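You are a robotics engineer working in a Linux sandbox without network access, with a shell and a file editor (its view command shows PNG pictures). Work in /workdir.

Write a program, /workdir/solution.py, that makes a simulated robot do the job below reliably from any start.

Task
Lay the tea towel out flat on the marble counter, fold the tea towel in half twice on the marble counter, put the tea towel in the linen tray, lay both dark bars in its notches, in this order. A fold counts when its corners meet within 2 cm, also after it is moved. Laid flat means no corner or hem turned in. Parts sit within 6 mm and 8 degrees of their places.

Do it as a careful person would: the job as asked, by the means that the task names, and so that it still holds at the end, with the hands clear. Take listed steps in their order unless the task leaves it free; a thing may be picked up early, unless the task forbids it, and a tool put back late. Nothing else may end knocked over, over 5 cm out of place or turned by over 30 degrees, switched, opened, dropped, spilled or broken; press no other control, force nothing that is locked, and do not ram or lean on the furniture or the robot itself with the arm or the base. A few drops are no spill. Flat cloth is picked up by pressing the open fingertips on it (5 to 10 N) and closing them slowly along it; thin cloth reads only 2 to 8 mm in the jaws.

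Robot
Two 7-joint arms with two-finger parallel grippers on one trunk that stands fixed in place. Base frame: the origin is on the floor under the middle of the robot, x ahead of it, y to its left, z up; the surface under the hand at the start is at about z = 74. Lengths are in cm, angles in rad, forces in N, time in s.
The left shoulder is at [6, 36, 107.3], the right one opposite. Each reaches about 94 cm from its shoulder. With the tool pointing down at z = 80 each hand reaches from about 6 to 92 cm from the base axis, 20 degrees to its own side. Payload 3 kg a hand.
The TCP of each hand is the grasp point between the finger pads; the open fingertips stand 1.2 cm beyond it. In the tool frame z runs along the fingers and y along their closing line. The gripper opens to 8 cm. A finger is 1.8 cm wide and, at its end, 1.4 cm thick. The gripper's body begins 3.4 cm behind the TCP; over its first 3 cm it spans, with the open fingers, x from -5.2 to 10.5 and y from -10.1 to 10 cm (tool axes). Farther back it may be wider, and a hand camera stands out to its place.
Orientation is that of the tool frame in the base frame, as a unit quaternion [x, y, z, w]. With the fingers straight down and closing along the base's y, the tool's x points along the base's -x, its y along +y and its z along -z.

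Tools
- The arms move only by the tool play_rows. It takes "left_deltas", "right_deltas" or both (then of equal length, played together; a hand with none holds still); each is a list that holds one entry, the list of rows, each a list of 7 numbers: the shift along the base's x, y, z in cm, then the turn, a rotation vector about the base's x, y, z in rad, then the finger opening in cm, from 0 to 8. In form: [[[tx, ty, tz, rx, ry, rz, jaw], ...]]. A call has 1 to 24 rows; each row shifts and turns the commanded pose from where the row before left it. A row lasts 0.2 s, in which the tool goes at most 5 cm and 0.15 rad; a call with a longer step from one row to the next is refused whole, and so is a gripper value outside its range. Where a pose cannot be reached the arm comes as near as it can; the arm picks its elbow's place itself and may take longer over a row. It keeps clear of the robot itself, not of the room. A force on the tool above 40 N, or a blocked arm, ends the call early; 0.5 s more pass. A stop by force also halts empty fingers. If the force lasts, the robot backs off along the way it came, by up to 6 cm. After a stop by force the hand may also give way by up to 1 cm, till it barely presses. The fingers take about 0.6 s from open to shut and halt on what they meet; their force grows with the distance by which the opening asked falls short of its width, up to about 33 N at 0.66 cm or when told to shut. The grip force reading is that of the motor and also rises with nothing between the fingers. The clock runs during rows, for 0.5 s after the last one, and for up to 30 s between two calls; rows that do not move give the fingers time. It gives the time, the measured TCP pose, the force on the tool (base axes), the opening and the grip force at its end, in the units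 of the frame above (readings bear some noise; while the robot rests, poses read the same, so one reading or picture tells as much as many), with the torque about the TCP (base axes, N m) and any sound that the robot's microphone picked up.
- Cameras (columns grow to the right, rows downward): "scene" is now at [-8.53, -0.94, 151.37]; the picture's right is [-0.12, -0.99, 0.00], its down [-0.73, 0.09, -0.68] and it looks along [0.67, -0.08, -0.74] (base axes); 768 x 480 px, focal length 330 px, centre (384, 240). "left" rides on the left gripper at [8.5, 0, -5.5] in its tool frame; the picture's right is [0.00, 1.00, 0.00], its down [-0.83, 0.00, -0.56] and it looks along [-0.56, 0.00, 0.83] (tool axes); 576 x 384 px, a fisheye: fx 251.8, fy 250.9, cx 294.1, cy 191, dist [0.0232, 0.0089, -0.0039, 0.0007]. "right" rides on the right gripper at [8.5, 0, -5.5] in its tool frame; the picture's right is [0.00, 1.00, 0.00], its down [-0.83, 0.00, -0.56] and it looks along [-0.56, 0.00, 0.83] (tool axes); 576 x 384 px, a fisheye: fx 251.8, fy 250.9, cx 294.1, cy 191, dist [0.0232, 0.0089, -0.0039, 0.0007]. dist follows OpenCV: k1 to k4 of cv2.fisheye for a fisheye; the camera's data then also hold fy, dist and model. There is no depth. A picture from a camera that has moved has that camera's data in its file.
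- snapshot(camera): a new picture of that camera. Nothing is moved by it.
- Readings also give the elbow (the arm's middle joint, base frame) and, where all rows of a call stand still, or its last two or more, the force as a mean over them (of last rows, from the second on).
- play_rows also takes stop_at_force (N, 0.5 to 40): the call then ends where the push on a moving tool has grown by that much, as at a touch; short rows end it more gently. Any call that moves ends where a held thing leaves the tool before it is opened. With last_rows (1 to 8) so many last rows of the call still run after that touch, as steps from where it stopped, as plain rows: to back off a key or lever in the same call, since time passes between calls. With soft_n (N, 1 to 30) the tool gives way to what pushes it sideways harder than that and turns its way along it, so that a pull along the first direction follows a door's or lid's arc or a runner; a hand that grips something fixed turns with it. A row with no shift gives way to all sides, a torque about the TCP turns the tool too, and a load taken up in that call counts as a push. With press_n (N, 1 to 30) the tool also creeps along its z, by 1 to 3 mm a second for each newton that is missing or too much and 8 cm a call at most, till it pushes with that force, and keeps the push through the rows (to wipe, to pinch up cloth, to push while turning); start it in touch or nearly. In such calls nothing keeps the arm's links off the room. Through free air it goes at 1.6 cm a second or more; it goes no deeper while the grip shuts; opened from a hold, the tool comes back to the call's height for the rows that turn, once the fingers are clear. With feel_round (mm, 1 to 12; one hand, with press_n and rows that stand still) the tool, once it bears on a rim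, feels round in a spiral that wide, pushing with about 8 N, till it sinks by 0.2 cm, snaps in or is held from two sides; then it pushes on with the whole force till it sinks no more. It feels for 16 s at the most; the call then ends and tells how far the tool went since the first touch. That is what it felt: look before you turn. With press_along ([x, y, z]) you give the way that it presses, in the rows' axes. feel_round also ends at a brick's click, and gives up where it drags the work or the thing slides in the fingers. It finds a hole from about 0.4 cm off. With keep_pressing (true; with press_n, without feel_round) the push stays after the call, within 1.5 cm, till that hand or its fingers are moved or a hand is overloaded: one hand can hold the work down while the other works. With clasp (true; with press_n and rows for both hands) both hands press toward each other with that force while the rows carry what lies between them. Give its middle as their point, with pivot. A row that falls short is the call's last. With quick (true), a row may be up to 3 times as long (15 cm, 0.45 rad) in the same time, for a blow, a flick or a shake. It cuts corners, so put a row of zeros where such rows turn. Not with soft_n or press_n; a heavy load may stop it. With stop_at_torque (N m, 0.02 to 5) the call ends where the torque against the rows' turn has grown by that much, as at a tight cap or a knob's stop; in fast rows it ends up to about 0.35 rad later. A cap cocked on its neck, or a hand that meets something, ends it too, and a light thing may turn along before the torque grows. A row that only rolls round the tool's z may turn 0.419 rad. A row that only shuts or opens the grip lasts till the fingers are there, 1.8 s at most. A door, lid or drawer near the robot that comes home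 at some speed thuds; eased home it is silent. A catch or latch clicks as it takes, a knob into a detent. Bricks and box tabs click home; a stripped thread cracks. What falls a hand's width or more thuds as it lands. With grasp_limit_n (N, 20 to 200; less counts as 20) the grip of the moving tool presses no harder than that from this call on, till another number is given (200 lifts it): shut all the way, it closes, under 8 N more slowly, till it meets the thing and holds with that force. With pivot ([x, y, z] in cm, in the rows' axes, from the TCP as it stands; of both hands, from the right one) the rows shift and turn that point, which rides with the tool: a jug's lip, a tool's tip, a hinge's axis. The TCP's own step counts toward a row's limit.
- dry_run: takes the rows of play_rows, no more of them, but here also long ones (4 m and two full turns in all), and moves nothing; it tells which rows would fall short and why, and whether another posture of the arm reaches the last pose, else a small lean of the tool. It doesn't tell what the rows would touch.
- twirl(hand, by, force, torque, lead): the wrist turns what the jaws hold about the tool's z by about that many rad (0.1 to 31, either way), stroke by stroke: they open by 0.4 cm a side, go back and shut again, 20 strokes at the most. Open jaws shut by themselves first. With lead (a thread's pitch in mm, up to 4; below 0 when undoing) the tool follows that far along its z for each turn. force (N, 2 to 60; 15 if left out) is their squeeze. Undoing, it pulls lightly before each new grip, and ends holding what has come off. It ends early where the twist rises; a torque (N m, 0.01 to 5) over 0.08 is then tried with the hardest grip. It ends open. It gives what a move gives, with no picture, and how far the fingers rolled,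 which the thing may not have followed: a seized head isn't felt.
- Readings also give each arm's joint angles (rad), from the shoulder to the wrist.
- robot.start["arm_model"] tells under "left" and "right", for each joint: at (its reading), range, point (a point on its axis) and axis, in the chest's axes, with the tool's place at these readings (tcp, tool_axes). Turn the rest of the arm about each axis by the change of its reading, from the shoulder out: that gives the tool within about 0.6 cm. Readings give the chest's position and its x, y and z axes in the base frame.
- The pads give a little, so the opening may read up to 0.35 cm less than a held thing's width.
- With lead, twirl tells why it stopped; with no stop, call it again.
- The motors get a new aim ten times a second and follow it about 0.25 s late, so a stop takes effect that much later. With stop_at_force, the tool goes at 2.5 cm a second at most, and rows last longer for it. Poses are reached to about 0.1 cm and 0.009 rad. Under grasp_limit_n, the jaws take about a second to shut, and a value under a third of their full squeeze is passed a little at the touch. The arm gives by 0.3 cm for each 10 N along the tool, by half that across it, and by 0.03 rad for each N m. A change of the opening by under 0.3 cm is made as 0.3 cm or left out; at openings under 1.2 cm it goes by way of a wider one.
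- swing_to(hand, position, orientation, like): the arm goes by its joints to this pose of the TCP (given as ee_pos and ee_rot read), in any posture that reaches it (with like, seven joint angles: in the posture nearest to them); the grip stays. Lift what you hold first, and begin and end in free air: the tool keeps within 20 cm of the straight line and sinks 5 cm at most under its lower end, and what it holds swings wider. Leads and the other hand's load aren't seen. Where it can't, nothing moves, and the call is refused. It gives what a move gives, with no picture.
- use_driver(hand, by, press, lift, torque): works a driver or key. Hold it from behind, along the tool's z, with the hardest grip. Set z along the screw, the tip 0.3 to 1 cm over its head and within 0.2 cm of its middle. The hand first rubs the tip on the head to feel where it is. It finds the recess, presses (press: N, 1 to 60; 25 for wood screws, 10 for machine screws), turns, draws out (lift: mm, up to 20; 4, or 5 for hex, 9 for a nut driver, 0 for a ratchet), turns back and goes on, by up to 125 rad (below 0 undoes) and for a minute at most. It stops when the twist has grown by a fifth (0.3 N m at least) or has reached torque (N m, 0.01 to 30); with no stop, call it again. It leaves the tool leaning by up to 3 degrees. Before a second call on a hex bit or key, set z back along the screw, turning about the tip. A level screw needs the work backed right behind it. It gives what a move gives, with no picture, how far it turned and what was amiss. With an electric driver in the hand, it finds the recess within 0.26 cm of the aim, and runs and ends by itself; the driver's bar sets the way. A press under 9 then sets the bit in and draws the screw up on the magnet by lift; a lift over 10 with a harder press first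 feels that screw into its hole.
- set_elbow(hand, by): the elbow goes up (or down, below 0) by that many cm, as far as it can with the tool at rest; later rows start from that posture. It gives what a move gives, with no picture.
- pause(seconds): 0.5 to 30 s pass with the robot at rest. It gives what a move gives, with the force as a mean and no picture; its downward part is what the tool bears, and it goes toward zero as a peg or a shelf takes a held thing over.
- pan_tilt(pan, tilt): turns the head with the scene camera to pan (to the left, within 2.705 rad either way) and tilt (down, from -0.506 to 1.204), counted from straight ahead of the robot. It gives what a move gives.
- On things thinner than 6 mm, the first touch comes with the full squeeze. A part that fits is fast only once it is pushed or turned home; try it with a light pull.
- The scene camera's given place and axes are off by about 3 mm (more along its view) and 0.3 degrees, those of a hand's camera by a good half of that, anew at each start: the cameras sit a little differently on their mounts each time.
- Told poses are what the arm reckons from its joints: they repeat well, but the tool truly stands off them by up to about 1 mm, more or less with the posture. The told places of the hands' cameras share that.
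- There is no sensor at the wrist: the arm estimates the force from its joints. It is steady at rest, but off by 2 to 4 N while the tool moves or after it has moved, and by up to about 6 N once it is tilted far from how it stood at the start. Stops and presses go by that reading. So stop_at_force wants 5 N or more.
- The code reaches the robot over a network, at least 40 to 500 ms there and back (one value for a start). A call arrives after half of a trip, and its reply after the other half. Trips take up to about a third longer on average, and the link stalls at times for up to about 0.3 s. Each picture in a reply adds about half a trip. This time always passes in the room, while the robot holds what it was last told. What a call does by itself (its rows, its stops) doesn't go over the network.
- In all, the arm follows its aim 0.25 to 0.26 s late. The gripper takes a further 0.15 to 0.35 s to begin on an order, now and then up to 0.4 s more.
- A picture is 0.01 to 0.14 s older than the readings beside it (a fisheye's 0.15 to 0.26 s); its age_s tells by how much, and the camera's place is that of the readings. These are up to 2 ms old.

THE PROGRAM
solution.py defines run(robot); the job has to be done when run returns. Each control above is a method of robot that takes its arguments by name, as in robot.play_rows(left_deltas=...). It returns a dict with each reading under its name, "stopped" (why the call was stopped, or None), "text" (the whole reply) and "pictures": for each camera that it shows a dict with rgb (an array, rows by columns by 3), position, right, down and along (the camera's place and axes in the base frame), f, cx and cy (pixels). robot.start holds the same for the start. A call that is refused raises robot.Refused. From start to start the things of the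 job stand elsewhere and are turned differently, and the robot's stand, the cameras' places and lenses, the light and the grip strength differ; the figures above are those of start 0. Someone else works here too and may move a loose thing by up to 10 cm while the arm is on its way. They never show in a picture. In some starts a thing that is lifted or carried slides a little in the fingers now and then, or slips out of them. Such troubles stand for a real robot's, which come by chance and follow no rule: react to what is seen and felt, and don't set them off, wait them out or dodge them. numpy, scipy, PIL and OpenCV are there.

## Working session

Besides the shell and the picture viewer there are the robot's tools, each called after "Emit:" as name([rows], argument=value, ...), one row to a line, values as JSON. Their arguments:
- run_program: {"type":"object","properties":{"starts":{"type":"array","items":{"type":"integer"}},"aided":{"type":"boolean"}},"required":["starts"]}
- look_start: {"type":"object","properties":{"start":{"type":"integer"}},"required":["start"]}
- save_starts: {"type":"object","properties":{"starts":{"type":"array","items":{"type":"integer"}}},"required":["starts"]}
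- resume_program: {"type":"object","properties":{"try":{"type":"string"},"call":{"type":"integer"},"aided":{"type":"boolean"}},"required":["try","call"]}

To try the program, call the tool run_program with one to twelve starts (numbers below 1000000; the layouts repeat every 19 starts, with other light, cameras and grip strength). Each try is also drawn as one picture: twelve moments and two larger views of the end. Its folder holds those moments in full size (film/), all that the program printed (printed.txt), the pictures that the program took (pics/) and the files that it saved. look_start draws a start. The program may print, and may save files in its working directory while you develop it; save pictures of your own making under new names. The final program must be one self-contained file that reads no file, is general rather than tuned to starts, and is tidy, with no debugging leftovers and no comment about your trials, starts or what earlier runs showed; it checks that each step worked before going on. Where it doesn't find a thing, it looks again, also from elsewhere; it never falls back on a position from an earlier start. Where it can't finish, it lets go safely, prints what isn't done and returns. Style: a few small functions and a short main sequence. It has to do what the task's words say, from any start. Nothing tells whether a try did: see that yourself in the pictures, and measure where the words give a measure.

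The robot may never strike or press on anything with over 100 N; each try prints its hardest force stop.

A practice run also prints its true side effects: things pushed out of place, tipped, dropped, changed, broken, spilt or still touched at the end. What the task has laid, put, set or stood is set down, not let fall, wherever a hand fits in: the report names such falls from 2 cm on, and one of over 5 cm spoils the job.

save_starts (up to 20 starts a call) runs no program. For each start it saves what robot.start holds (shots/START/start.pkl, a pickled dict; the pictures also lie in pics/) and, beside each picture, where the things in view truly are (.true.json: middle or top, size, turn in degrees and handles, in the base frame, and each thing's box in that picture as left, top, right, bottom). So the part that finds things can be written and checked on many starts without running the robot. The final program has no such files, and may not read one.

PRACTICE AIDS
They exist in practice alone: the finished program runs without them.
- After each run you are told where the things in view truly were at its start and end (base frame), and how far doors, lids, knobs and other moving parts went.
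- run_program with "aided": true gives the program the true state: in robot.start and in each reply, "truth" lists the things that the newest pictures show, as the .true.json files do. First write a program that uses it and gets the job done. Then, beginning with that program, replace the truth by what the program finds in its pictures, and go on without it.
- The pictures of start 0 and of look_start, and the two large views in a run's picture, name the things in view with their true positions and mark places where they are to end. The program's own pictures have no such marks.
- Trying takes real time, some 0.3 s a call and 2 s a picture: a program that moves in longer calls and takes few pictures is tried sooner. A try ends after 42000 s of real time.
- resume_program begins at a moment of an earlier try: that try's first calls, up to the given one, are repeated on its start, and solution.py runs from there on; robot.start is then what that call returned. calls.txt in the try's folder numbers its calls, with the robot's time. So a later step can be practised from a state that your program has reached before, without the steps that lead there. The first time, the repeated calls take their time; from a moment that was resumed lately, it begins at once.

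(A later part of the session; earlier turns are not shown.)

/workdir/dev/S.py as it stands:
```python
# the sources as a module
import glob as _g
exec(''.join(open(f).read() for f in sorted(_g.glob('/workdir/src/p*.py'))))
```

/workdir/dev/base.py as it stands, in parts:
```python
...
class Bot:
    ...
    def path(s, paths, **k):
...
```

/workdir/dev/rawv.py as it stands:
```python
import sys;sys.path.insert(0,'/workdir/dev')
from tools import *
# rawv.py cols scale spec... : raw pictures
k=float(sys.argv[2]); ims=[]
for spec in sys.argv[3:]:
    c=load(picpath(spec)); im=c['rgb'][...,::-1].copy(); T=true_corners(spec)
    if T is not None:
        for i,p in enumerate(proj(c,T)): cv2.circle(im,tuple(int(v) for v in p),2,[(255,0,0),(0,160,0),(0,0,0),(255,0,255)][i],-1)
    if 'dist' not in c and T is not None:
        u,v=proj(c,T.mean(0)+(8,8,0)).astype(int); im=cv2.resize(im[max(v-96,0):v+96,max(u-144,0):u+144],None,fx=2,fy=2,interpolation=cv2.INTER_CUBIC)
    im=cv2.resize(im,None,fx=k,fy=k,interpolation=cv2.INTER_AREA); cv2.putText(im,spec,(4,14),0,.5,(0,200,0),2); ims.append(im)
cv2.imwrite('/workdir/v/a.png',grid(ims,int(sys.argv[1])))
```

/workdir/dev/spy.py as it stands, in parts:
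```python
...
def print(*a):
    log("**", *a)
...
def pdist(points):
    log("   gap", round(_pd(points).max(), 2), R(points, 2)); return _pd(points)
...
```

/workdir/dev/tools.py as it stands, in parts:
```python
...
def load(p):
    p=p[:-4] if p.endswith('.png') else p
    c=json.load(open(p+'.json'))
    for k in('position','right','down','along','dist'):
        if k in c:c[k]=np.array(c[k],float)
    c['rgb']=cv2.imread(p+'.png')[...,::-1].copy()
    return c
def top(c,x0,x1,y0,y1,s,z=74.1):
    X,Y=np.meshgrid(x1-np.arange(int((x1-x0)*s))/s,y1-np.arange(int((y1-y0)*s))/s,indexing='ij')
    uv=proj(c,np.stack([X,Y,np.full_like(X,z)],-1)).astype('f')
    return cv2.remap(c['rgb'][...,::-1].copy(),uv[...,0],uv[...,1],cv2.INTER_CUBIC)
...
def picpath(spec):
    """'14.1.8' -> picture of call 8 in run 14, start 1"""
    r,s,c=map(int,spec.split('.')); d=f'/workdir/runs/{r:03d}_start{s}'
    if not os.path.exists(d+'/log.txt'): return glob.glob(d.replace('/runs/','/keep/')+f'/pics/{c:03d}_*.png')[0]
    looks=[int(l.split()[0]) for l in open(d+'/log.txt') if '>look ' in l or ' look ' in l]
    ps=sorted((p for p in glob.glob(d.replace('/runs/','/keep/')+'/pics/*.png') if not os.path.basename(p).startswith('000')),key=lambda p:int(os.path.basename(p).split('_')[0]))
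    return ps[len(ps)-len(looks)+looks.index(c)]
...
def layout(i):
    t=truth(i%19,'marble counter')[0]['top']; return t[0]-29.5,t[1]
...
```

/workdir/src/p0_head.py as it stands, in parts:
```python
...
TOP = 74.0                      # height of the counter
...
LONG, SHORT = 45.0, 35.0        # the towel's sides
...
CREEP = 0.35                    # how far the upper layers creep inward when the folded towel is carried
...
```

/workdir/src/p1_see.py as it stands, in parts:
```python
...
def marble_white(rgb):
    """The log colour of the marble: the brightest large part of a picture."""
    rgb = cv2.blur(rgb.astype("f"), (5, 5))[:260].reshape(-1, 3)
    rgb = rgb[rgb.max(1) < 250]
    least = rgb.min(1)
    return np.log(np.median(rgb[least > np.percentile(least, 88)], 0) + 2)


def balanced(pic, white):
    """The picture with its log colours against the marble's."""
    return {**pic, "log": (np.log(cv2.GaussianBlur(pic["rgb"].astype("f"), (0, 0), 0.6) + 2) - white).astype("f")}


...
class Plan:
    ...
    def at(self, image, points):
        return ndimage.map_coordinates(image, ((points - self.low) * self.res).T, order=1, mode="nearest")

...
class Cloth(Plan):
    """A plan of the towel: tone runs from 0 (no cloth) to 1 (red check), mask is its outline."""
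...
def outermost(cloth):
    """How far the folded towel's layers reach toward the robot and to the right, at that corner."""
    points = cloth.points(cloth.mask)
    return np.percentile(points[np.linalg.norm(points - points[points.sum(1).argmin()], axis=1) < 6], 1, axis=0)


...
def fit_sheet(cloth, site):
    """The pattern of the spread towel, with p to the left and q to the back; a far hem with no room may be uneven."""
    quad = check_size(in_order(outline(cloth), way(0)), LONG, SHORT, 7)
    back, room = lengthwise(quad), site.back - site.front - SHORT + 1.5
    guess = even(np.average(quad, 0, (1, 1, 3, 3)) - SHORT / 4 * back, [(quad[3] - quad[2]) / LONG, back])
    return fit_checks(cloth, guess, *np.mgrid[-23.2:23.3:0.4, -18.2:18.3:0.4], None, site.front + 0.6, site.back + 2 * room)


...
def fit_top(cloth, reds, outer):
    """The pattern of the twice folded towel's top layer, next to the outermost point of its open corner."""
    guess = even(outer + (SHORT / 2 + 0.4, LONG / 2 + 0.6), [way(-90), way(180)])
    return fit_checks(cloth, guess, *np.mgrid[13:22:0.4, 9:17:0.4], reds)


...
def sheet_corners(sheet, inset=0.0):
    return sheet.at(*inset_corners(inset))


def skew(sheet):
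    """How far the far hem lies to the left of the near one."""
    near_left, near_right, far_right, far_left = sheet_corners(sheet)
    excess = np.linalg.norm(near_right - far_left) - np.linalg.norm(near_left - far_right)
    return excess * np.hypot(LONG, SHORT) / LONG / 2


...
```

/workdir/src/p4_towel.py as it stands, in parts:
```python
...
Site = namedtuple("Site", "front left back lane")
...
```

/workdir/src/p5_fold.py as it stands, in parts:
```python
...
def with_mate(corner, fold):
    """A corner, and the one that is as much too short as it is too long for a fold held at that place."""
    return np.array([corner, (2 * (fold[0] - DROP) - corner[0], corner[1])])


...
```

```bash
cd /workdir && cat > dev/off1.py <<'E'
import sys;sys.path.insert(0,'/workdir/dev')
from tools import load,picpath,layout
import S,numpy as np,glob,os
from S import *
np.set_printoptions(precision=2,suppress=True)
def site_of(s):
    F,cy=layout(s); return Site(F,cy+50.5,F+40,np.clip(cy+16.5,8,21))
def pic(run,s,n):
    p=picpath(f'{run}.{s}.{n}'); cam=p.split('_')[-1][:-4]
    w=marble_white(load(glob.glob(os.path.dirname(p)+f'/00[45]_{cam}.png')[0])['rgb'])
    c=load(p); c={k:(np.array(v) if isinstance(v,list) else v) for k,v in c.items()}
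    return balanced(c,w)
if __name__=='__main__':
    site=site_of(548)
    sh=fit_sheet(Cloth(pic(90,548,100),site),site); print(sh.reds,skew(sh),sheet_corners(sh))
    sh0=fit_sheet(Cloth(pic(90,548,89),site),site); print(skew(sh0))
    x=site.front+20.5
    lower=with_mate(outermost(Cloth(pic(90,548,118),site,TOP+.3))+.2,(x,0))
    cl=Cloth(pic(90,548,123),site,TOP+.8); top=fit_top(cl,sh.reds,outermost(cl))
    hand=np.array([x+.1+.35,0])
    upper=with_mate(top.at(LONG/2,SHORT/2),hand+CREEP)
    P=np.vstack([lower,upper,outermost(cl)+CREEP]); print(P,top.misfit,pdist(P).max())
E
python dev/off1.py; python dev/rawv.py 2 1.5 90.548.118 90.548.123
```

```text
(1, 0) 1.7572914788465874 [[ 45.79  33.98]
 [ 44.11 -10.72]
 [ 79.42  -9.9 ]
 [ 80.4   34.6 ]]
-1.3252466277644395
[[ 48.8  -10.1 ]
 [ 50.6  -10.1 ]
 [ 48.95 -11.01]
 [ 52.05 -11.01]
 [ 49.29 -11.15]] 0.04737389962698601 3.3719996114257853
```

View /workdir/v/a.png

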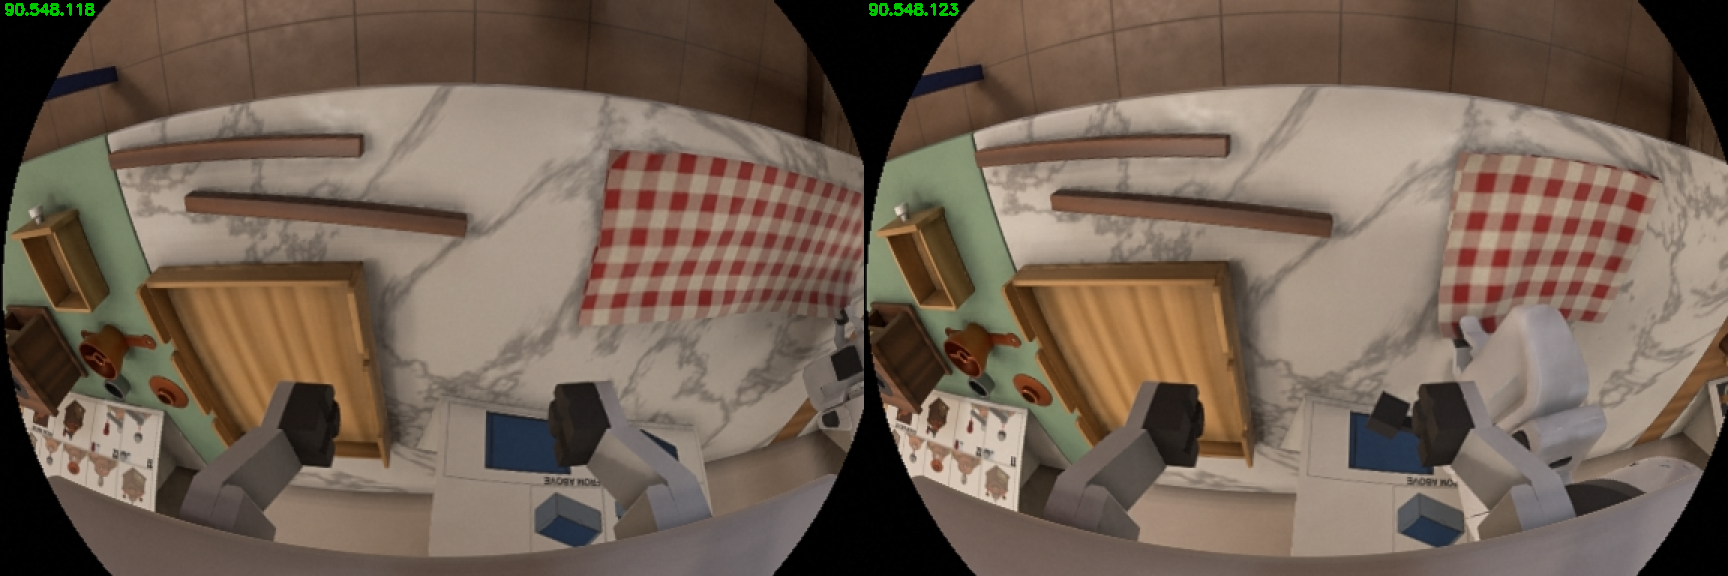

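```bash
cd /workdir && python dev/gapq.py 083 084 086 087 088 2>&1 | cut -c1-130 | sort -k5 -n | tail -62; for r in 086 087 088; do grep -h "with_mate\|outermost(cloth)\|CREEP" runs/${r}_*/solution.py | sort | uniq -c | cut -c1-170; done
```

```text
upmate-nl [-0.51 +0.68] mad [+0.95 +0.99] sd [+0.83 +1.10]
upper-fl [-0.13 -0.07] mad [+0.24 +0.33] sd [+0.26 +0.37]
086_start400 (1,0) 0 gap 0.35 true xy 0.8 3d 2.0 tray 1.1 2.2 up-fl [-0.14 +0.03] z 2.0 mate-nl [+0.16 +0.73] fl-hand [-16.10 -1.8
086_start427 (1,0) 0 gap 0.36 true xy 0.7 3d 1.7 tray 0.5 1.2 up-fl [-0.17 -0.06] z 1.7 mate-nl [-0.13 +0.24] fl-hand [-16.10 -2.4
083_start343 (1,0) 0 gap 0.55 true xy 0.8 3d 1.6 tray 0.7 1.6 up-fl [-0.08 +0.05] z 1.7 mate-nl [+0.06 +0.85] fl-hand [-16.20 -1.8
088_start505 (1,1) 0 gap 0.55 true xy 0.7 3d 1.6 tray 0.9 1.4 up-fl [+0.07 +0.23] z 1.7 mate-nl [-0.33 -0.37] fl-hand [-16.20 -2.7
086_start444 (1,0) 0 gap 0.56 true xy 0.5 3d 1.1 tray 0.7 1.4 up-fl [+0.05 -0.26] z 1.1 mate-nl [+0.25 +0.24] fl-hand [-16.30 -1.6
086_start406 (1,1) 0 gap 0.69 true xy 1.9 3d 2.1 tray 2.1 2.6 up-fl [-0.15 +0.42] z 1.9 mate-nl [-0.59 -0.98] fl-hand [-16.20 -2.1
088_start503 (1,0) 0 gap 0.69 true xy 0.6 3d 1.1 tray 0.8 1.3 up-fl [-0.27 -0.68] z 1.0 mate-nl [+0.41 -0.38] fl-hand [-16.30 -1.9
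083_start347 (1,0) 0 gap 0.71 true xy 0.9 3d 1.1 tray 0.7 1.2 up-fl [-0.08 -0.41] z 0.9 mate-nl [+0.06 +0.19] fl-hand [-16.10 -2.4
088_start509 (1,1) 1 gap 0.77 true xy 3.3 3d 3.3 tray 3.3 3.3 up-fl [+0.20 -0.07] z 1.2 mate-nl [-1.62 -2.97] fl-hand [-16.10 -3.0
086_start482 (0,0) 0 gap 0.78 true xy 0.8 3d 2.4 tray 0.6 2.3 up-fl [-0.08 +0.67] z 2.4 mate-nl [-0.42 -0.03] fl-hand [-16.20 -2.4
084_start371 (1,1) 0 gap 0.83 true xy 0.7 3d 1.4 tray 0.7 1.2 up-fl [-0.25 -0.09] z 1.5 mate-nl [+0.59 -0.69] fl-hand [-16.40 -2.2
088_start494 (1,0) 0 gap 0.91 true xy 0.9 3d 0.9 tray 0.9 1.0 up-fl [-0.09 -0.04] z 0.6 mate-nl [+0.19 +0.36] fl-hand [-16.30 -2.6
083_start351 (1,1) 0 gap 0.94 true xy 0.9 3d 2.1 tray 0.6 1.4 up-fl [-0.45 -0.11] z 2.1 mate-nl [-0.15 -1.01] fl-hand [-16.00 -2.3
086_start419 (1,0) 0 gap 0.98 true xy 1.0 3d 1.8 tray 0.9 1.2 up-fl [+0.17 +0.04] z 1.8 mate-nl [-0.31 +0.94] fl-hand [-16.20 -2.0
084_start374 (1,1) 0 gap 0.99 true xy 1.2 3d 1.7 tray 1.2 1.5 up-fl [-0.15 -0.38] z 1.3 mate-nl [-1.13 -0.58] fl-hand [-15.90 -3.1
084_start362 (1,1) 0 gap 1.00 true xy 1.6 3d 1.9 tray 1.5 1.8 up-fl [+0.04 +0.11] z 1.6 mate-nl [+0.18 -0.49] fl-hand [-16.30 -2.3
084_start370 (1,0) 0 gap 1.07 true xy 1.0 3d 1.1 tray 0.9 1.2 up-fl [-0.35 -0.44] z 0.9 mate-nl [+0.61 +0.46] fl-hand [-16.40 -2.1
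083_start348 (1,0) 0 gap 1.09 true xy 1.0 3d 1.5 tray 0.8 1.5 up-fl [+0.16 +0.23] z 1.5 mate-nl [-0.52 +1.13] fl-hand [-16.10 -2.2
088_start507 (1,0) 1 gap 1.09 true xy 1.4 3d 1.5 tray 1.5 1.6 up-fl [+0.07 -0.08] z 1.3 mate-nl [-1.29 +0.92] fl-hand [-15.90 -3.2
086_start425 (1,0) 0 gap 1.10 true xy 1.5 3d 1.9 tray 1.3 2.0 up-fl [-0.07 -0.07] z 1.5 mate-nl [-0.53 +1.33] fl-hand [-16.20 -1.8
086_start438 (1,0) 0 gap 1.10 true xy 1.4 3d 1.6 tray 1.4 1.5 up-fl [+0.38 -0.20] z 1.0 mate-nl [-0.70 +1.00] fl-hand [-16.40 -2.3
084_start393 (1,0) 1 gap 1.11 true xy 1.5 3d 1.7 tray 1.4 1.7 up-fl [+0.34 +0.15] z 1.3 mate-nl [-1.34 +1.35] fl-hand [-16.10 -3.0
086_start408 (1,0) 0 gap 1.12 true xy 1.2 3d 1.5 tray 1.1 1.6 up-fl [-0.67 -0.57] z 1.3 mate-nl [+0.25 +0.63] fl-hand [-16.10 -1.8
084_start361 (1,0) 1 gap 1.13 true xy 0.9 3d 1.5 tray 1.2 1.6 up-fl [+0.00 -0.36] z 1.5 mate-nl [-0.64 +0.54] fl-hand [-15.90 -2.9
088_start514 (0,0) 0 gap 1.16 true xy 3.3 3d 3.3 tray 3.1 3.1 up-fl [-0.20 -0.44] z 1.0 mate-nl [+0.76 -1.84] fl-hand [-16.50 -2.6
083_start357 (1,0) 0 gap 1.18 true xy 1.8 3d 1.8 tray 1.7 1.9 up-fl [-0.13 -0.85] z 0.7 mate-nl [-0.95 +0.45] fl-hand [-16.30 -2.7
088_start539 (1,0) 0 gap 1.19 true xy 1.3 3d 1.4 tray 1.3 1.4 up-fl [+0.12 +0.15] z 1.2 mate-nl [-0.80 +1.35] fl-hand [-16.10 -2.0
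086_start412 (1,0) 0 gap 1.20 true xy 1.2 3d 1.3 tray 1.3 1.4 up-fl [-0.24 -0.24] z 0.9 mate-nl [-0.52 +0.96] fl-hand [-16.00 -2.4
084_start364 (1,0) 0 gap 1.21 true xy 1.4 3d 1.4 tray 1.4 1.4 up-fl [+0.18 +0.05] z 1.0 mate-nl [-0.52 +1.15] fl-hand [-16.40 -2.0
083_start345 (1,1) 0 gap 1.22 true xy 2.4 3d 2.5 tray 2.3 2.3 up-fl [-0.47 -0.57] z 0.8 mate-nl [+0.53 -2.17] fl-hand [-16.30 -3.3
088_start510 (1,0) 0 gap 1.23 true xy 1.6 3d 1.8 tray 1.4 1.7 up-fl [-0.46 +0.06] z 0.9 mate-nl [-0.38 +1.36] fl-hand [-16.20 -2.2
084_start366 (1,0) 0 gap 1.25 true xy 1.2 3d 1.2 tray 1.1 1.2 up-fl [-0.27 -0.47] z 0.9 mate-nl [+0.01 +0.23] fl-hand [-16.10 -2.3
084_start376 (1,0) 0 gap 1.30 true xy 1.4 3d 1.6 tray 0.9 1.1 up-fl [-0.30 -0.65] z 1.0 mate-nl [+0.08 +0.25] fl-hand [-16.10 -2.1
086_start446 (1,1) 0 gap 1.30 true xy 0.8 3d 1.6 tray 4.7 5.2 up-fl [-0.39 +0.25] z 1.6 mate-nl [+0.51 -0.45] fl-hand [-16.50 -2.6
083_start359 (1,0) 0 gap 1.31 true xy 1.3 3d 1.3 tray 1.0 1.1 up-fl [-0.23 -0.54] z 0.8 mate-nl [+0.33 +0.46] fl-hand [-16.40 -2.3
083_start346 (1,0) 0 gap 1.32 true xy 1.6 3d 1.7 tray 1.6 1.6 up-fl [+0.06 -0.44] z 0.8 mate-nl [-0.24 +0.86] fl-hand [-16.60 -2.2
084_start375 (1,0) 0 gap 1.39 true xy 0.9 3d 1.8 tray 1.1 1.7 up-fl [+0.43 +0.14] z 1.6 mate-nl [-0.11 +0.74] fl-hand [-16.30 -1.7
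088_start502 (1,0) 0 gap 1.47 true xy 0.8 3d 1.3 tray 0.6 1.2 up-fl [-0.06 +0.11] z 1.3 mate-nl [+0.58 +0.51] fl-hand [-16.40 -2.1
088_start520 (1,0) 0 gap 1.48 true xy 1.0 3d 1.7 tray 1.1 1.5 up-fl [+0.15 -0.27] z 1.6 mate-nl [-0.99 +0.73] fl-hand [-15.90 -1.5
083_start344 (1,1) 0 gap 1.49 true xy 0.8 3d 1.4 tray 0.4 1.1 up-fl [-0.60 -0.35] z 1.2 mate-nl [+0.80 -0.65] fl-hand [-16.30 -2.2
086_start446 (1,1) 0 gap 1.50 true xy 1.0 3d 1.6 tray 0.5 1.6 up-fl [-0.44 +0.08] z 1.3 mate-nl [+0.86 -0.92] fl-hand [-16.50 -2.9
084_start367 (1,0) 0 gap 1.53 true xy 1.1 3d 2.1 tray 1.1 1.9 up-fl [+0.00 +0.84] z 2.2 mate-nl [+0.18 +1.54] fl-hand [-16.10 -1.5
083_start342 (1,0) 0 gap 1.73 true xy 1.9 3d 2.3 tray 2.0 2.3 up-fl [+0.32 -0.05] z 1.6 mate-nl [-1.48 +1.45] fl-hand [-16.20 -2.7
084_start393 (1,0) 0 gap 1.73 true xy 1.7 3d 1.7              up-fl [-0.13 -0.31] z 1.2 mate-nl [-0.89 +0.49] fl-hand [-15.80 -3.0
084_start364 (1,0) 0 gap 1.74 true xy 1.5 3d 1.7              up-fl [+0.54 +0.64] z 1.7 mate-nl [-1.46 +1.94] fl-hand [-16.10 -1.7
083_start354 (1,0) 0 gap 1.76 true xy 1.8 3d 2.2 tray 2.1 2.2 up-fl [-0.02 -0.14] z 1.5 mate-nl [-0.86 +1.36] fl-hand [-16.20 -1.5
086_start482 (1,0) 0 gap 1.77 true xy 1.7 3d 1.7              up-fl [-0.28 -0.28] z 1.2 mate-nl [+0.06 +1.02] fl-hand [-16.40 -2.1
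088_start514 (1,0) 0 gap 1.82 true xy 2.8 3d 2.8              up-fl [+0.17 -0.29] z 1.2 mate-nl [-1.49 +1.41] fl-hand [-16.30 -1.9
088_start494 (1,0) 0 gap 1.83 true xy 2.2 3d 2.2              up-fl [+0.03 +0.02] z 1.2 mate-nl [-1.79 +1.62] fl-hand [-15.80 -2.2
084_start361 (1,0) 0 gap 1.91 true xy 1.8 3d 1.8              up-fl [-0.52 -0.76] z 1.3 mate-nl [-0.50 +0.04] fl-hand [-15.70 -2.8
088_start509 (1,1) 0 gap 1.96 true xy 1.8 3d 2.0              up-fl [-0.44 -0.06] z 0.9 mate-nl [-1.62 -0.66] fl-hand [-16.00 -3.1
088_start507 (1,0) 0 gap 1.98 true xy 2.1 3d 2.1              up-fl [-0.24 -0.39] z 1.2 mate-nl [-1.02 +0.41] fl-hand [-15.70 -2.8
088_start501 (0,1) 1 gap 2.02 true xy 2.8 3d 2.9              up-fl [-0.12 +0.17] z 0.6 mate-nl [-2.24 +1.97] fl-hand [-16.10 -2.7
088_start501 (0,1) 1 gap 2.18 true xy 3.1 3d 3.1              up-fl [-0.22 +0.01] z 0.6 mate-nl [-1.86 +2.31] fl-hand [-16.20 -2.6
084_start367 (1,0) 0 gap 2.24 true xy 1.7 3d 2.7              up-fl [-0.27 +0.80] z 2.5 mate-nl [-0.91 +2.50] fl-hand [-15.50 -1.3
088_start501 (0,1) 1 gap 2.30 true xy 2.8 3d 2.8              up-fl [-0.12 +0.39] z 0.9 mate-nl [-2.34 +2.19] fl-hand [-15.80 -3.1
084_start367 (1,0) 1 gap 2.45 true xy 2.1 3d 3.0              up-fl [-0.22 +0.75] z 2.5 mate-nl [-0.64 +2.85] fl-hand [-15.70 -1.0
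088_start501 (0,1) 0 gap 2.94 true xy 3.9 3d 3.9              up-fl [-0.37 -0.25] z 0.2 mate-nl [-1.89 +1.35] fl-hand [-16.20 -2.8
088_start501 (0,1) 0 gap 3.16 true xy 3.8 3d 3.8              up-fl [-0.28 -0.20] z 0.3 mate-nl [-1.78 +1.50] fl-hand [-16.20 -2.8
088_start501 (0,1) 0 gap 3.21 true xy 3.2 3d 3.2              up-fl [-0.32 -0.06] z 0.4 mate-nl [-1.96 +1.04] fl-hand [-15.90 -3.1
     12         meet = top.misfit < 0.075 and pdist(np.vstack([lower, upper, outermost(cloth) + 0.1])).max() < slack
     12         top = fit_top(cloth, reds, outermost(cloth))
     12         upper = with_mate(top.at(LONG / 2, SHORT / 2) - 0.35, arms.at("left"))
     12     lower = with_mate(outermost(see_corners(arms, site, TOP + 0.3)) + 0.2, right)
     12 _fo, _pd, _wm, _sc, _ft, _hm = fold_once, pdist, with_mate, see_corners, fit_top, hem_middle
     12 def outermost(cloth):
     12 def with_mate(corner, fold):
     12 spied("with_mate", lambda r, *a: R(r, 2))
      1         meet = top.misfit < 0.075 and pdist(np.vstack([lower, upper, outermost(cloth) + 0.1])).max() < slack
      1         top = fit_top(cloth, reds, outermost(cloth))
      1         upper = with_mate(top.at(LONG / 2, SHORT / 2) - 0.35, arms.at("left"))
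      1     lower = with_mate(outermost(see_corners(arms, site, TOP + 0.3)) + 0.2, right)
      1 _fo, _pd, _wm, _sc, _ft, _hm = fold_once, pdist, with_mate, see_corners, fit_top, hem_middle
      1 def outermost(cloth):
      1 def with_mate(corner, fold):
      1 spied("with_mate", lambda r, *a: R(r, 2))
     12         meet = top.misfit < 0.075 and pdist(np.vstack([lower, upper, outermost(cloth) + 0.1])).max() < slack
     12         top = fit_top(cloth, reds, outermost(cloth))
     12         upper = with_mate(top.at(LONG / 2, SHORT / 2) - 0.35, arms.at("left"))
     12     lower = with_mate(outermost(see_corners(arms, site, TOP + 0.3)) + 0.2, right)
     12 _fo, _pd, _wm, _sc, _ft, _hm = fold_once, pdist, with_mate, see_corners, fit_top, hem_middle
     12 def outermost(cloth):
     12 def with_mate(corner, fold):
     12 spied("with_mate", lambda r, *a: R(r, 2))
```

```bash
cd /workdir && for d in runs/089_* runs/088_* runs/086_* runs/084_*; do grep -q "unfold>" $d/log.txt && { echo == $d; grep -A1 "unfold>" $d/log.txt | grep -v "^--" | sed 's/ J[lr]\[[^]]*\]//g' | grep "pinch>grip\|lay_flat>feel\|STOP\|lay_flat>rise" -A1 | grep -v "^--" | cut -c1-190 | head -8; }; done
```

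```text
== runs/089_start309
102 [216] unfold>pinch>grip>shift L[52.7,28.9,75.5] F[-2,0,11] o0.43 R[52.1,-13.3,75.4] F[1,2,11] o0.29
      T [[51.6,30.8,74.1],[50.9,-14.7,74.1],[50.7,-14.8,74.1],[51.4,30.3,74.0]] 0.45 76.0
103 [218] unfold>lay_flat>rise>move L[52.6,29.0,83.6] F[-1,0,-1] o0.25 R[52.0,-13.4,83.5] F[-1,-1,2] o0.28
      T [[51.6,30.8,81.2],[51.5,-14.7,80.9],[48.7,-14.6,74.1],[49.0,30.1,74.1]] 0.42 83.8
105 [222] unfold>lay_flat>feel L[59.3,28.6,115.0] F[1,-3,0] o0.25 R[59.2,-12.6,114.9] F[0,0,0] o0.28
      T [[58.2,30.4,112.7],[58.9,-14.0,112.3],[57.5,-14.2,82.6],[60.5,30.5,82.5]] 0.11 115.2
== runs/089_start330
139 [361] unfold>pinch>grip>shift L[38.3,27.7,75.5] F[2,-2,5] o0.22 R[37.7,-13.4,75.5] F[1,-2,6] o0.53
      T [[35.7,31.2,74.8],[35.9,-14.1,74.1],[36.2,-14.5,74.2],[36.7,29.4,74.2]] 0.47 76.0
140 [362] unfold>lay_flat>rise>move L[38.2,27.6,83.8] F[2,0,1] o0.22 R[37.9,-13.5,83.6] F[-1,0,-2] o0.25
      T [[35.5,31.3,74.7],[33.1,-13.5,74.4],[36.9,-14.5,81.1],[37.4,29.2,81.2]] 0.44 83.9
142 [368] unfold>lay_flat>feel L[44.5,28.6,115.0] F[3,0,2] o0.22 R[44.6,-12.6,115.0] F[-1,-2,-2] o0.25
      T [[44.4,30.9,82.3],[46.5,-13.5,83.5],[43.5,-13.7,112.6],[44.1,30.1,112.1]] 0.12 115.2
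== runs/089_start338
128 [336] unfold>pinch>grip>shift L[58.1,41.2,75.5] F[1,1,8] o0.59 R[58.1,0.2,75.5] F[0,2,9] o0.4
      T [[56.7,43.9,74.1],[56.8,-1.8,74.1],[56.9,-1.6,74.1],[56.5,42.9,74.2]] 0.46 75.9
129 [338] unfold>lay_flat>rise>move L[57.9,41.2,83.4] F[-1,0,-1] o0.23 R[58.0,-0.0,83.3] F[2,2,-2] o0.36
      T [[54.1,42.6,74.5],[57.3,-1.8,80.1],[56.9,-1.7,81.0],[56.8,43.0,81.1]] 0.42 83.6
131 [344] unfold>lay_flat>feel L[64.5,41.6,114.9] F[0,1,0] o0.23 R[64.5,0.4,115.0] F[2,1,0] o0.36
      T [[55.5,33.3,86.0],[64.6,-1.5,111.7],[63.5,-1.2,112.7],[63.6,43.5,112.5]] 0.23 115.1
== runs/089_start344
127 [286] unfold>pinch>grip>shift L[47.9,33.6,75.5] F[-1,-2,10] o0.53 R[47.3,-8.2,75.5] F[0,3,10] o0.23
      T [[47.2,36.1,74.1],[46.1,-9.3,74.0],[46.1,-9.6,74.1],[46.4,34.7,74.1]] 0.47 75.8
128 [288] unfold>lay_flat>rise>move L[47.8,33.6,83.6] F[0,0,-1] o0.25 R[47.1,-8.3,83.5] F[1,-1,0] o0.23
      T [[47.8,36.0,82.1],[38.9,-6.4,74.0],[46.2,-9.7,81.1],[46.8,35.0,81.2]] 0.44 83.8
130 [292] unfold>lay_flat>feel L[54.3,33.3,115.0] F[-1,-2,-1] o0.25 R[54.4,-7.8,115.0] F[2,1,-1] o0.23
      T [[54.4,35.9,113.6],[46.1,2.1,85.5],[53.5,-9.2,112.5],[53.3,34.7,112.5]] 0.3 115.2
== runs/089_start351
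103 [224] unfold>pinch>grip>shift L[42.3,38.6,75.5] F[2,0,7] o0.32 R[41.8,-3.7,75.5] F[0,0,6] o0.26
      T [[41.0,40.3,74.2],[40.6,-4.8,74.1],[39.5,-5.2,74.1],[40.2,40.0,74.1]] 0.47 75.6
104 [226] unfold>lay_flat>rise>move L[42.3,38.6,83.9] F[0,0,0] o0.24 R[41.8,-3.8,83.7] F[0,-1,0] o0.26
      T [[41.5,40.3,81.3],[40.9,-4.9,81.3],[38.8,-4.9,74.1],[39.5,39.9,74.1]] 0.42 84.0
106 [230] unfold>lay_flat>feel L[49.0,38.1,115.0] F[0,-1,1] o0.24 R[49.0,-3.1,114.9] F[-1,1,-1] o0.26
      T [[48.2,39.8,112.4],[48.2,-4.2,112.5],[48.7,-5.0,82.4],[49.4,39.8,82.4]] 0.11 115.1
== runs/089_start362
245 [524] unfold>pinch>grip>shift L[43.2,38.1,75.5] F[0,-1,8] o0.49 R[43.0,-3.5,75.5] F[-3,0,13] o0.46
      T [[41.9,41.0,74.3],[41.7,-4.5,74.0],[41.7,-4.6,74.1],[41.5,39.5,74.2]] 0.47 75.8
246 [526] unfold>lay_flat>rise>move L[43.0,38.2,83.6] F[1,-1,0] o0.23 R[42.9,-3.7,83.6] F[1,0,1] o0.23
      T [[42.5,40.4,80.0],[38.3,-3.8,74.1],[41.7,-4.8,81.4],[42.4,39.6,80.9]] 0.42 83.8
248 [530] unfold>lay_flat>feel L[49.5,38.6,115.0] F[0,0,1] o0.23 R[49.5,-2.6,115.0] F[0,0,-1] o0.23
      T [[48.5,41.3,112.6],[44.0,6.3,84.8],[48.3,-3.7,112.8],[48.4,40.0,112.5]] 0.21 115.2
== runs/089_start371
131 [356] unfold>pinch>grip>shift L[52.8,38.2,75.4] F[-3,-1,9] o0.56 R[52.4,-4.0,75.5] F[2,-1,11] o0.37
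      T [[51.4,40.7,74.1],[50.0,-4.8,74.1],[51.1,-5.1,74.1],[51.3,40.0,74.2]] 0.47 75.8
132 [358] unfold>lay_flat>rise>move L[52.6,38.2,83.5] F[-2,0,-2] o0.31 R[52.3,-4.1,83.5] F[2,0,1] o0.31
      T [[51.6,40.4,80.2],[47.4,-3.8,74.3],[51.9,-5.1,80.8],[51.5,40.0,81.2]] 0.42 83.7
134 [364] unfold>lay_flat>feel L[59.3,38.4,114.9] F[-2,-1,-2] o0.31 R[59.2,-2.9,114.9] F[2,1,0] o0.31
      T [[58.0,41.1,113.0],[54.1,6.6,84.6],[58.8,-3.9,112.2],[57.9,40.2,112.9]] 0.21 115.2
== runs/089_start374
106 [219] unfold>pinch>grip>shift L[57.6,38.8,75.5] F[-1,0,9] o0.38 R[57.4,-3.4,75.5] F[2,0,9] o0.41
      T [[56.3,40.5,74.1],[56.3,-4.9,74.1],[56.2,-4.8,74.1],[56.4,40.3,74.0]] 0.45 76.1
107 [221] unfold>lay_flat>rise>move L[57.5,38.8,83.6] F[0,0,-3] o0.26 R[57.3,-3.5,83.5] F[1,0,0] o0.26
      T [[56.6,40.5,81.1],[57.1,-5.0,80.8],[54.2,-4.9,74.1],[54.2,40.1,74.1]] 0.41 83.7
109 [226] unfold>lay_flat>feel L[64.3,38.4,115.0] F[0,-1,-2] o0.26 R[64.2,-2.8,115.0] F[0,0,0] o0.26
      T [[63.4,40.0,112.6],[64.0,-4.3,112.3],[62.6,-5.2,82.7],[63.4,40.0,82.4]] 0.1 115.2
== runs/089_start446
145 [332] unfold>pinch>grip>shift L[43.8,37.4,75.5] F[-3,-2,10] o0.48 R[43.4,-4.1,75.5] F[-1,1,10] o0.42
      T [[42.7,40.8,74.1],[42.0,-4.6,74.0],[41.9,-4.9,74.1],[42.2,39.4,74.2]] 0.46 76.1
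146 [334] unfold>lay_flat>rise>move L[43.8,37.5,83.7] F[-1,0,-1] o0.24 R[43.3,-4.2,83.6] F[-1,0,0] o0.24
      T [[40.8,40.7,74.1],[38.3,-4.0,74.1],[42.5,-5.0,81.0],[43.7,39.5,81.0]] 0.42 83.9
148 [339] unfold>lay_flat>feel L[49.7,38.1,115.0] F[0,-2,-1] o0.24 R[49.8,-3.1,115.0] F[1,-1,-1] o0.24
      T [[50.6,40.8,82.8],[50.3,-4.3,83.1],[48.9,-3.9,112.5],[49.6,40.2,112.3]] 0.13 115.3
== runs/089_start505
97 [207] unfold>pinch>grip>shift L[48.2,28.5,75.5] F[0,-1,10] o0.26 R[48.0,-13.6,75.5] F[0,0,10] o0.38
      T [[47.2,30.7,74.1],[46.7,-14.9,74.1],[46.7,-14.8,74.1],[46.7,30.4,74.0]] 0.45 76.0
98 [208] unfold>lay_flat>rise>move L[48.1,28.6,83.7] F[0,0,0] o0.26 R[47.9,-13.6,83.4] F[0,0,-1] o0.38
      T [[47.8,30.6,81.5],[46.7,-15.0,81.0],[47.4,-14.9,80.7],[39.8,27.1,74.1]] 0.41 83.8
100 [212] unfold>lay_flat>feel L[54.5,28.6,115.0] F[-1,0,1] o0.26 R[54.5,-12.6,115.1] F[0,0,-1] o0.38
      T [[54.3,30.7,112.8],[53.4,-14.0,112.6],[54.3,-13.8,112.2],[45.3,17.5,86.5]] 0.24 115.2
== runs/089_start509
97 [206] unfold>pinch>grip>shift L[57.7,41.7,75.5] F[-1,0,10] o0.36 R[58.1,-0.4,75.5] F[2,1,10] o0.54
      T [[56.5,43.8,74.2],[56.7,-1.6,74.1],[56.6,-1.7,74.1],[55.8,43.6,74.1]] 0.46 75.8
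98 [208] unfold>lay_flat>rise>move L[57.6,41.6,83.5] F[-1,1,0] o0.23 R[57.9,-0.5,83.4] F[1,1,0] o0.54
      T [[57.0,43.8,80.9],[56.7,-1.7,81.2],[57.1,-1.8,80.7],[51.4,41.3,74.2]] 0.38 83.6
100 [212] unfold>lay_flat>feel L[64.2,41.6,115.0] F[-1,0,-1] o0.23 R[64.2,0.4,114.9] F[0,2,-2] o0.54
      T [[63.8,43.8,112.4],[63.0,-0.9,112.6],[63.3,-0.9,112.3],[58.4,31.1,85.9]] 0.15 115.1
== runs/088_start494
95 [228] unfold>pinch>grip>shift L[52.7,29.1,75.5] F[1,2,13] o0.39 R[52.2,-13.4,75.5] F[2,0,9] o0.35
      T [[51.6,30.8,74.1],[50.9,-14.6,74.1],[49.7,-14.6,74.1],[51.4,30.3,74.0]] 0.46 75.7
96 [229] unfold>lay_flat>rise>move>move L[52.5,29.1,83.6] F[1,0,0] o0.24 R[51.9,-13.5,83.4] F[0,1,-2] o0.29
      T [[51.5,30.8,81.1],[51.4,-14.7,80.7],[48.8,-14.4,74.1],[49.2,30.3,74.1]] 0.42 83.7
98 [233] unfold>lay_flat>feel L[59.2,28.6,115.0] F[2,0,0] o0.24 R[59.3,-12.7,115.0] F[-1,2,-2] o0.29
      T [[58.3,30.3,112.5],[58.9,-13.9,112.2],[58.5,-14.4,82.3],[60.1,30.4,82.5]] 0.1 115.1
== runs/088_start501
244 [644] unfold>pinch>grip>shift L[39.1,30.1,75.5] F[-1,0,5] o0.0 R[37.6,-12.8,75.5] F[-2,-2,7] o0.24
      T [[35.5,-14.0,74.1],[34.9,30.8,74.5],[35.5,31.4,74.3],[36.3,-13.8,74.2]] 0.49 76.4
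248 [658] unfold>pinch>grip>shift L[39.1,30.2,75.6] F[-1,0,4] o0.34
      T [[35.5,-14.0,74.1],[35.3,30.8,74.4],[36.5,31.3,74.2],[36.3,-13.8,74.2]] 0.47 76.4
249 [660] unfold>lay_flat>rise>move>move L[39.1,30.2,83.9] F[-2,-1,0] o0.24 R[37.9,-12.9,83.7] F[2,0,0] o0.24
      T [[34.9,-14.2,74.5],[34.1,30.5,74.8],[37.6,31.2,79.9],[37.3,-13.9,81.1]] 0.41 84.0
251 [664] unfold>lay_flat>feel L[44.5,28.6,115.0] F[-2,-1,1] o0.24 R[44.4,-12.6,114.9] F[1,2,-1] o0.24
      T [[44.3,-13.7,82.5],[44.5,31.0,84.4],[42.4,29.5,111.4],[43.7,-13.7,112.4]] 0.13 115.1
== runs/088_start514
95 [242] unfold>pinch>grip>shift L[44.6,39.6,75.5] F[-1,0,6] o0.25 R[43.1,-2.0,75.5] F[-1,-1,10] o0.36
      T [[43.3,41.5,74.1],[41.8,-3.2,74.1],[41.9,-4.1,74.1],[43.4,41.0,74.1]] 0.44 76.1
96 [244] unfold>lay_flat>rise>move>move L[44.7,39.6,83.6] F[-1,1,-1] o0.25 R[43.1,-2.2,83.4] F[0,0,-2] o0.34
      T [[44.2,41.5,80.9],[42.3,-3.5,80.9],[43.0,-4.7,80.8],[37.0,38.6,74.1]] 0.41 83.8
98 [250] unfold>lay_flat>feel L[49.7,38.8,115.0] F[0,-1,-2] o0.25 R[49.7,-2.3,114.9] F[0,2,-1] o0.34
      T [[49.2,40.7,112.3],[49.1,-3.6,112.3],[49.0,-4.8,112.5],[49.0,28.8,84.8]] 0.19 115.2
== runs/086_start482
130 [331] unfold>pinch>grip>shift L[37.5,29.0,75.5] F[1,-2,4] o0.0 R[37.4,-13.2,75.5] F[0,0,6] o0.5
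      T [[32.5,30.4,74.4],[36.0,-14.2,74.2],[36.1,-14.8,74.1],[32.8,30.2,74.1]] 0.49 75.9
134 [339] unfold>pinch>grip>shift L[37.6,29.0,75.5] F[2,0,4] o0.0
      T [[30.0,29.7,74.4],[36.0,-14.2,74.2],[36.2,-14.8,74.1],[30.4,29.6,74.1]] 0.48 76.0
138 [348] unfold>pinch>grip>shift L[37.7,29.0,75.6] F[2,-1,5] o0.0
      T [[27.8,29.0,74.3],[36.0,-14.2,74.2],[36.2,-14.8,74.1],[28.3,28.9,73.7]] 0.49 76.1
== runs/084_start364
108 [281] unfold>pinch>grip>shift L[47.5,29.0,75.5] F[0,1,9] o0.25 R[47.6,-13.5,75.5] F[1,-2,10] o0.4
      T [[46.3,30.4,74.2],[46.3,-15.0,74.2],[45.1,-14.8,74.1],[45.7,30.4,74.1]] 0.46 75.7
109 [283] unfold>lay_flat>rise>move L[47.4,29.0,83.7] F[-1,3,0] o0.25 R[47.4,-13.6,83.6] F[0,0,1] o0.25
      T [[46.8,30.5,80.9],[47.0,-15.0,80.8],[44.4,-14.5,74.1],[44.9,30.2,74.1]] 0.42 83.8
111 [288] unfold>lay_flat>feel L[54.3,28.6,115.0] F[-1,-1,-1] o0.25 R[54.2,-12.6,115.0] F[0,2,0] o0.25
      T [[53.8,30.1,112.3],[53.8,-14.0,112.2],[53.4,-14.6,82.4],[53.9,30.3,82.5]] 0.1 115.1
== runs/084_start367
171 [398] unfold>pinch>grip>shift L[47.2,28.6,75.5] F[-2,-1,9] o0.32 R[48.5,-14.1,75.5] F[2,1,10] o0.24
      T [[45.9,29.8,74.1],[47.3,-15.7,74.1],[47.0,-15.5,74.1],[46.5,29.6,74.0]] 0.45 76.0
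172 [400] unfold>lay_flat>rise>move L[47.1,28.6,83.6] F[-1,-1,0] o0.29 R[48.4,-14.4,83.5] F[0,0,-1] o0.22
      T [[46.6,29.7,81.0],[47.1,-15.6,81.5],[45.1,-15.3,74.1],[44.3,29.2,74.1]] 0.41 83.8
174 [404] unfold>lay_flat>feel L[54.0,28.6,115.0] F[-1,-2,-2] o0.29 R[54.0,-12.6,115.0] F[0,1,-1] o0.22
      T [[53.5,29.7,112.3],[52.7,-13.9,113.1],[51.0,-14.3,82.9],[55.1,29.9,82.8]] 0.11 115.1
```

```bash
cd /workdir && python dev/rawv.py 4 0.75 90.543.{157,159,168,170} 90.545.{167,169,179,192} 90.549.{170,173,204,206} 90.550.{202,204,211,213} 90.551.{311,313,319,321}; for s in 543 545 547 549; do echo $s; tail -62 runs/090_start$s/calls.txt | awk '{printf "%s:%s%s ", $1,$2,substr($4,1,1)}'; echo; done
```

```text
543
105:245.4p 106:247.8p 107:249.1p 108:252.9p 109:258.9p 110:260.8p 111:266.1p 112:269.5p 113:270.9p 114:272.8p 115:275.0p 116:275.3s 117:277.3p 118:277.6s 119:279.3p 120:281.4p 121:282.6p 122:284.8p 123:286.4p 124:288.1p 125:290.3p 126:290.6s 127:293.2p 128:293.6s 129:297.3p 130:299.7p 131:301.2p 132:302.6p 133:304.2p 134:306.4p 135:309.9p 136:310.3s 137:312.8p 138:313.1s 139:316.7p 140:319.3p 141:320.9p 142:322.4p 143:326.0p 144:328.0p 145:331.2p 146:332.6p 147:334.1p 148:337.1p 149:337.4s 150:339.9p 151:340.1s 152:343.8p 153:346.4p 154:347.9p 155:349.3p 156:351.5p 157:353.3p 158:356.5p 159:357.7p 160:359.1p 161:362.1p 162:362.4s 163:365.3p 164:365.6s 165:368.0p 166:368.3s 
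545
124:297.5p 125:297.9s 126:299.9p 127:300.3s 128:302.8p 129:305.1p 130:306.4p 131:308.6p 132:310.3p 133:312.0p 134:314.2p 135:314.6s 136:317.4p 137:317.8s 138:321.5p 139:324.1p 140:325.6p 141:327.1p 142:329.3p 143:330.9p 144:332.5p 145:335.7p 146:336.0s 147:340.4p 148:342.5p 149:344.0p 150:345.4p 151:348.3p 152:350.3p 153:353.4p 154:354.8p 155:356.3p 156:359.4p 157:359.8s 158:362.3p 159:362.6s 160:366.3p 161:368.8p 162:370.3p 163:371.7p 164:374.0p 165:376.4p 166:377.8p 167:379.3p 168:382.5p 169:382.9s 170:386.0p 171:386.3s 172:389.9p 173:391.9p 174:393.4p 175:394.9p 176:396.5p 177:398.9p 178:400.3p 179:401.8p 180:405.0p 181:405.4s 182:408.4p 183:408.8s 184:410.6p 185:411.0s 
547
131:282.0p 132:283.7p 133:285.7p 134:285.9s 135:287.6p 136:287.8s 137:289.1p 138:291.4p 139:292.4p 140:294.5p 141:295.9p 142:297.5p 143:299.6p 144:299.8s 145:302.2p 146:302.4s 147:305.8p 148:308.2p 149:309.5p 150:310.9p 151:314.1p 152:316.1p 153:319.0p 154:320.2p 155:321.7p 156:324.5p 157:324.7s 158:326.1p 159:327.6p 160:328.6p 161:330.6p 162:336.1p 163:339.1p 164:340.4p 165:342.3p 166:342.4s 167:344.6p 168:345.0s 169:348.5p 170:350.8p 171:352.0p 172:353.3p 173:354.6p 174:355.8p 175:358.7p 176:358.8s 177:361.2p 178:361.4s 179:364.8p 180:367.2p 181:368.5p 182:369.7p 183:372.2p 184:374.4p 185:375.6p 186:376.9p 187:379.7p 188:379.9s 189:382.7p 190:382.8s 191:384.3p 192:384.5s 
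549
145:307.6p 146:310.5p 147:311.8p 148:313.6p 149:316.5p 150:317.8p 151:319.4p 152:322.4p 153:323.7p 154:325.2p 155:328.1p 156:329.3p 157:330.9p 158:333.8p 159:335.1p 160:336.9p 161:339.8p 162:342.7p 163:346.4p 164:347.7p 165:349.2p 166:352.3p 167:352.5s 168:354.7p 169:355.1s 170:358.6p 171:361.1p 172:362.4p 173:363.7p 174:367.0p 175:368.7p 176:371.6p 177:372.9p 178:374.2p 179:377.1p 180:377.3s 181:378.8p 182:380.3p 183:381.4p 184:383.3p 185:388.8p 186:391.9p 187:393.2p 188:395.3p 189:395.5s 190:398.1p 191:398.3s 192:401.8p 193:404.3p 194:405.4p 195:406.7p 196:409.4p 197:411.3p 198:414.2p 199:415.5p 200:416.8p 201:419.8p 202:420.0s 203:422.4p 204:422.6s 205:424.0p 206:424.2s 
```

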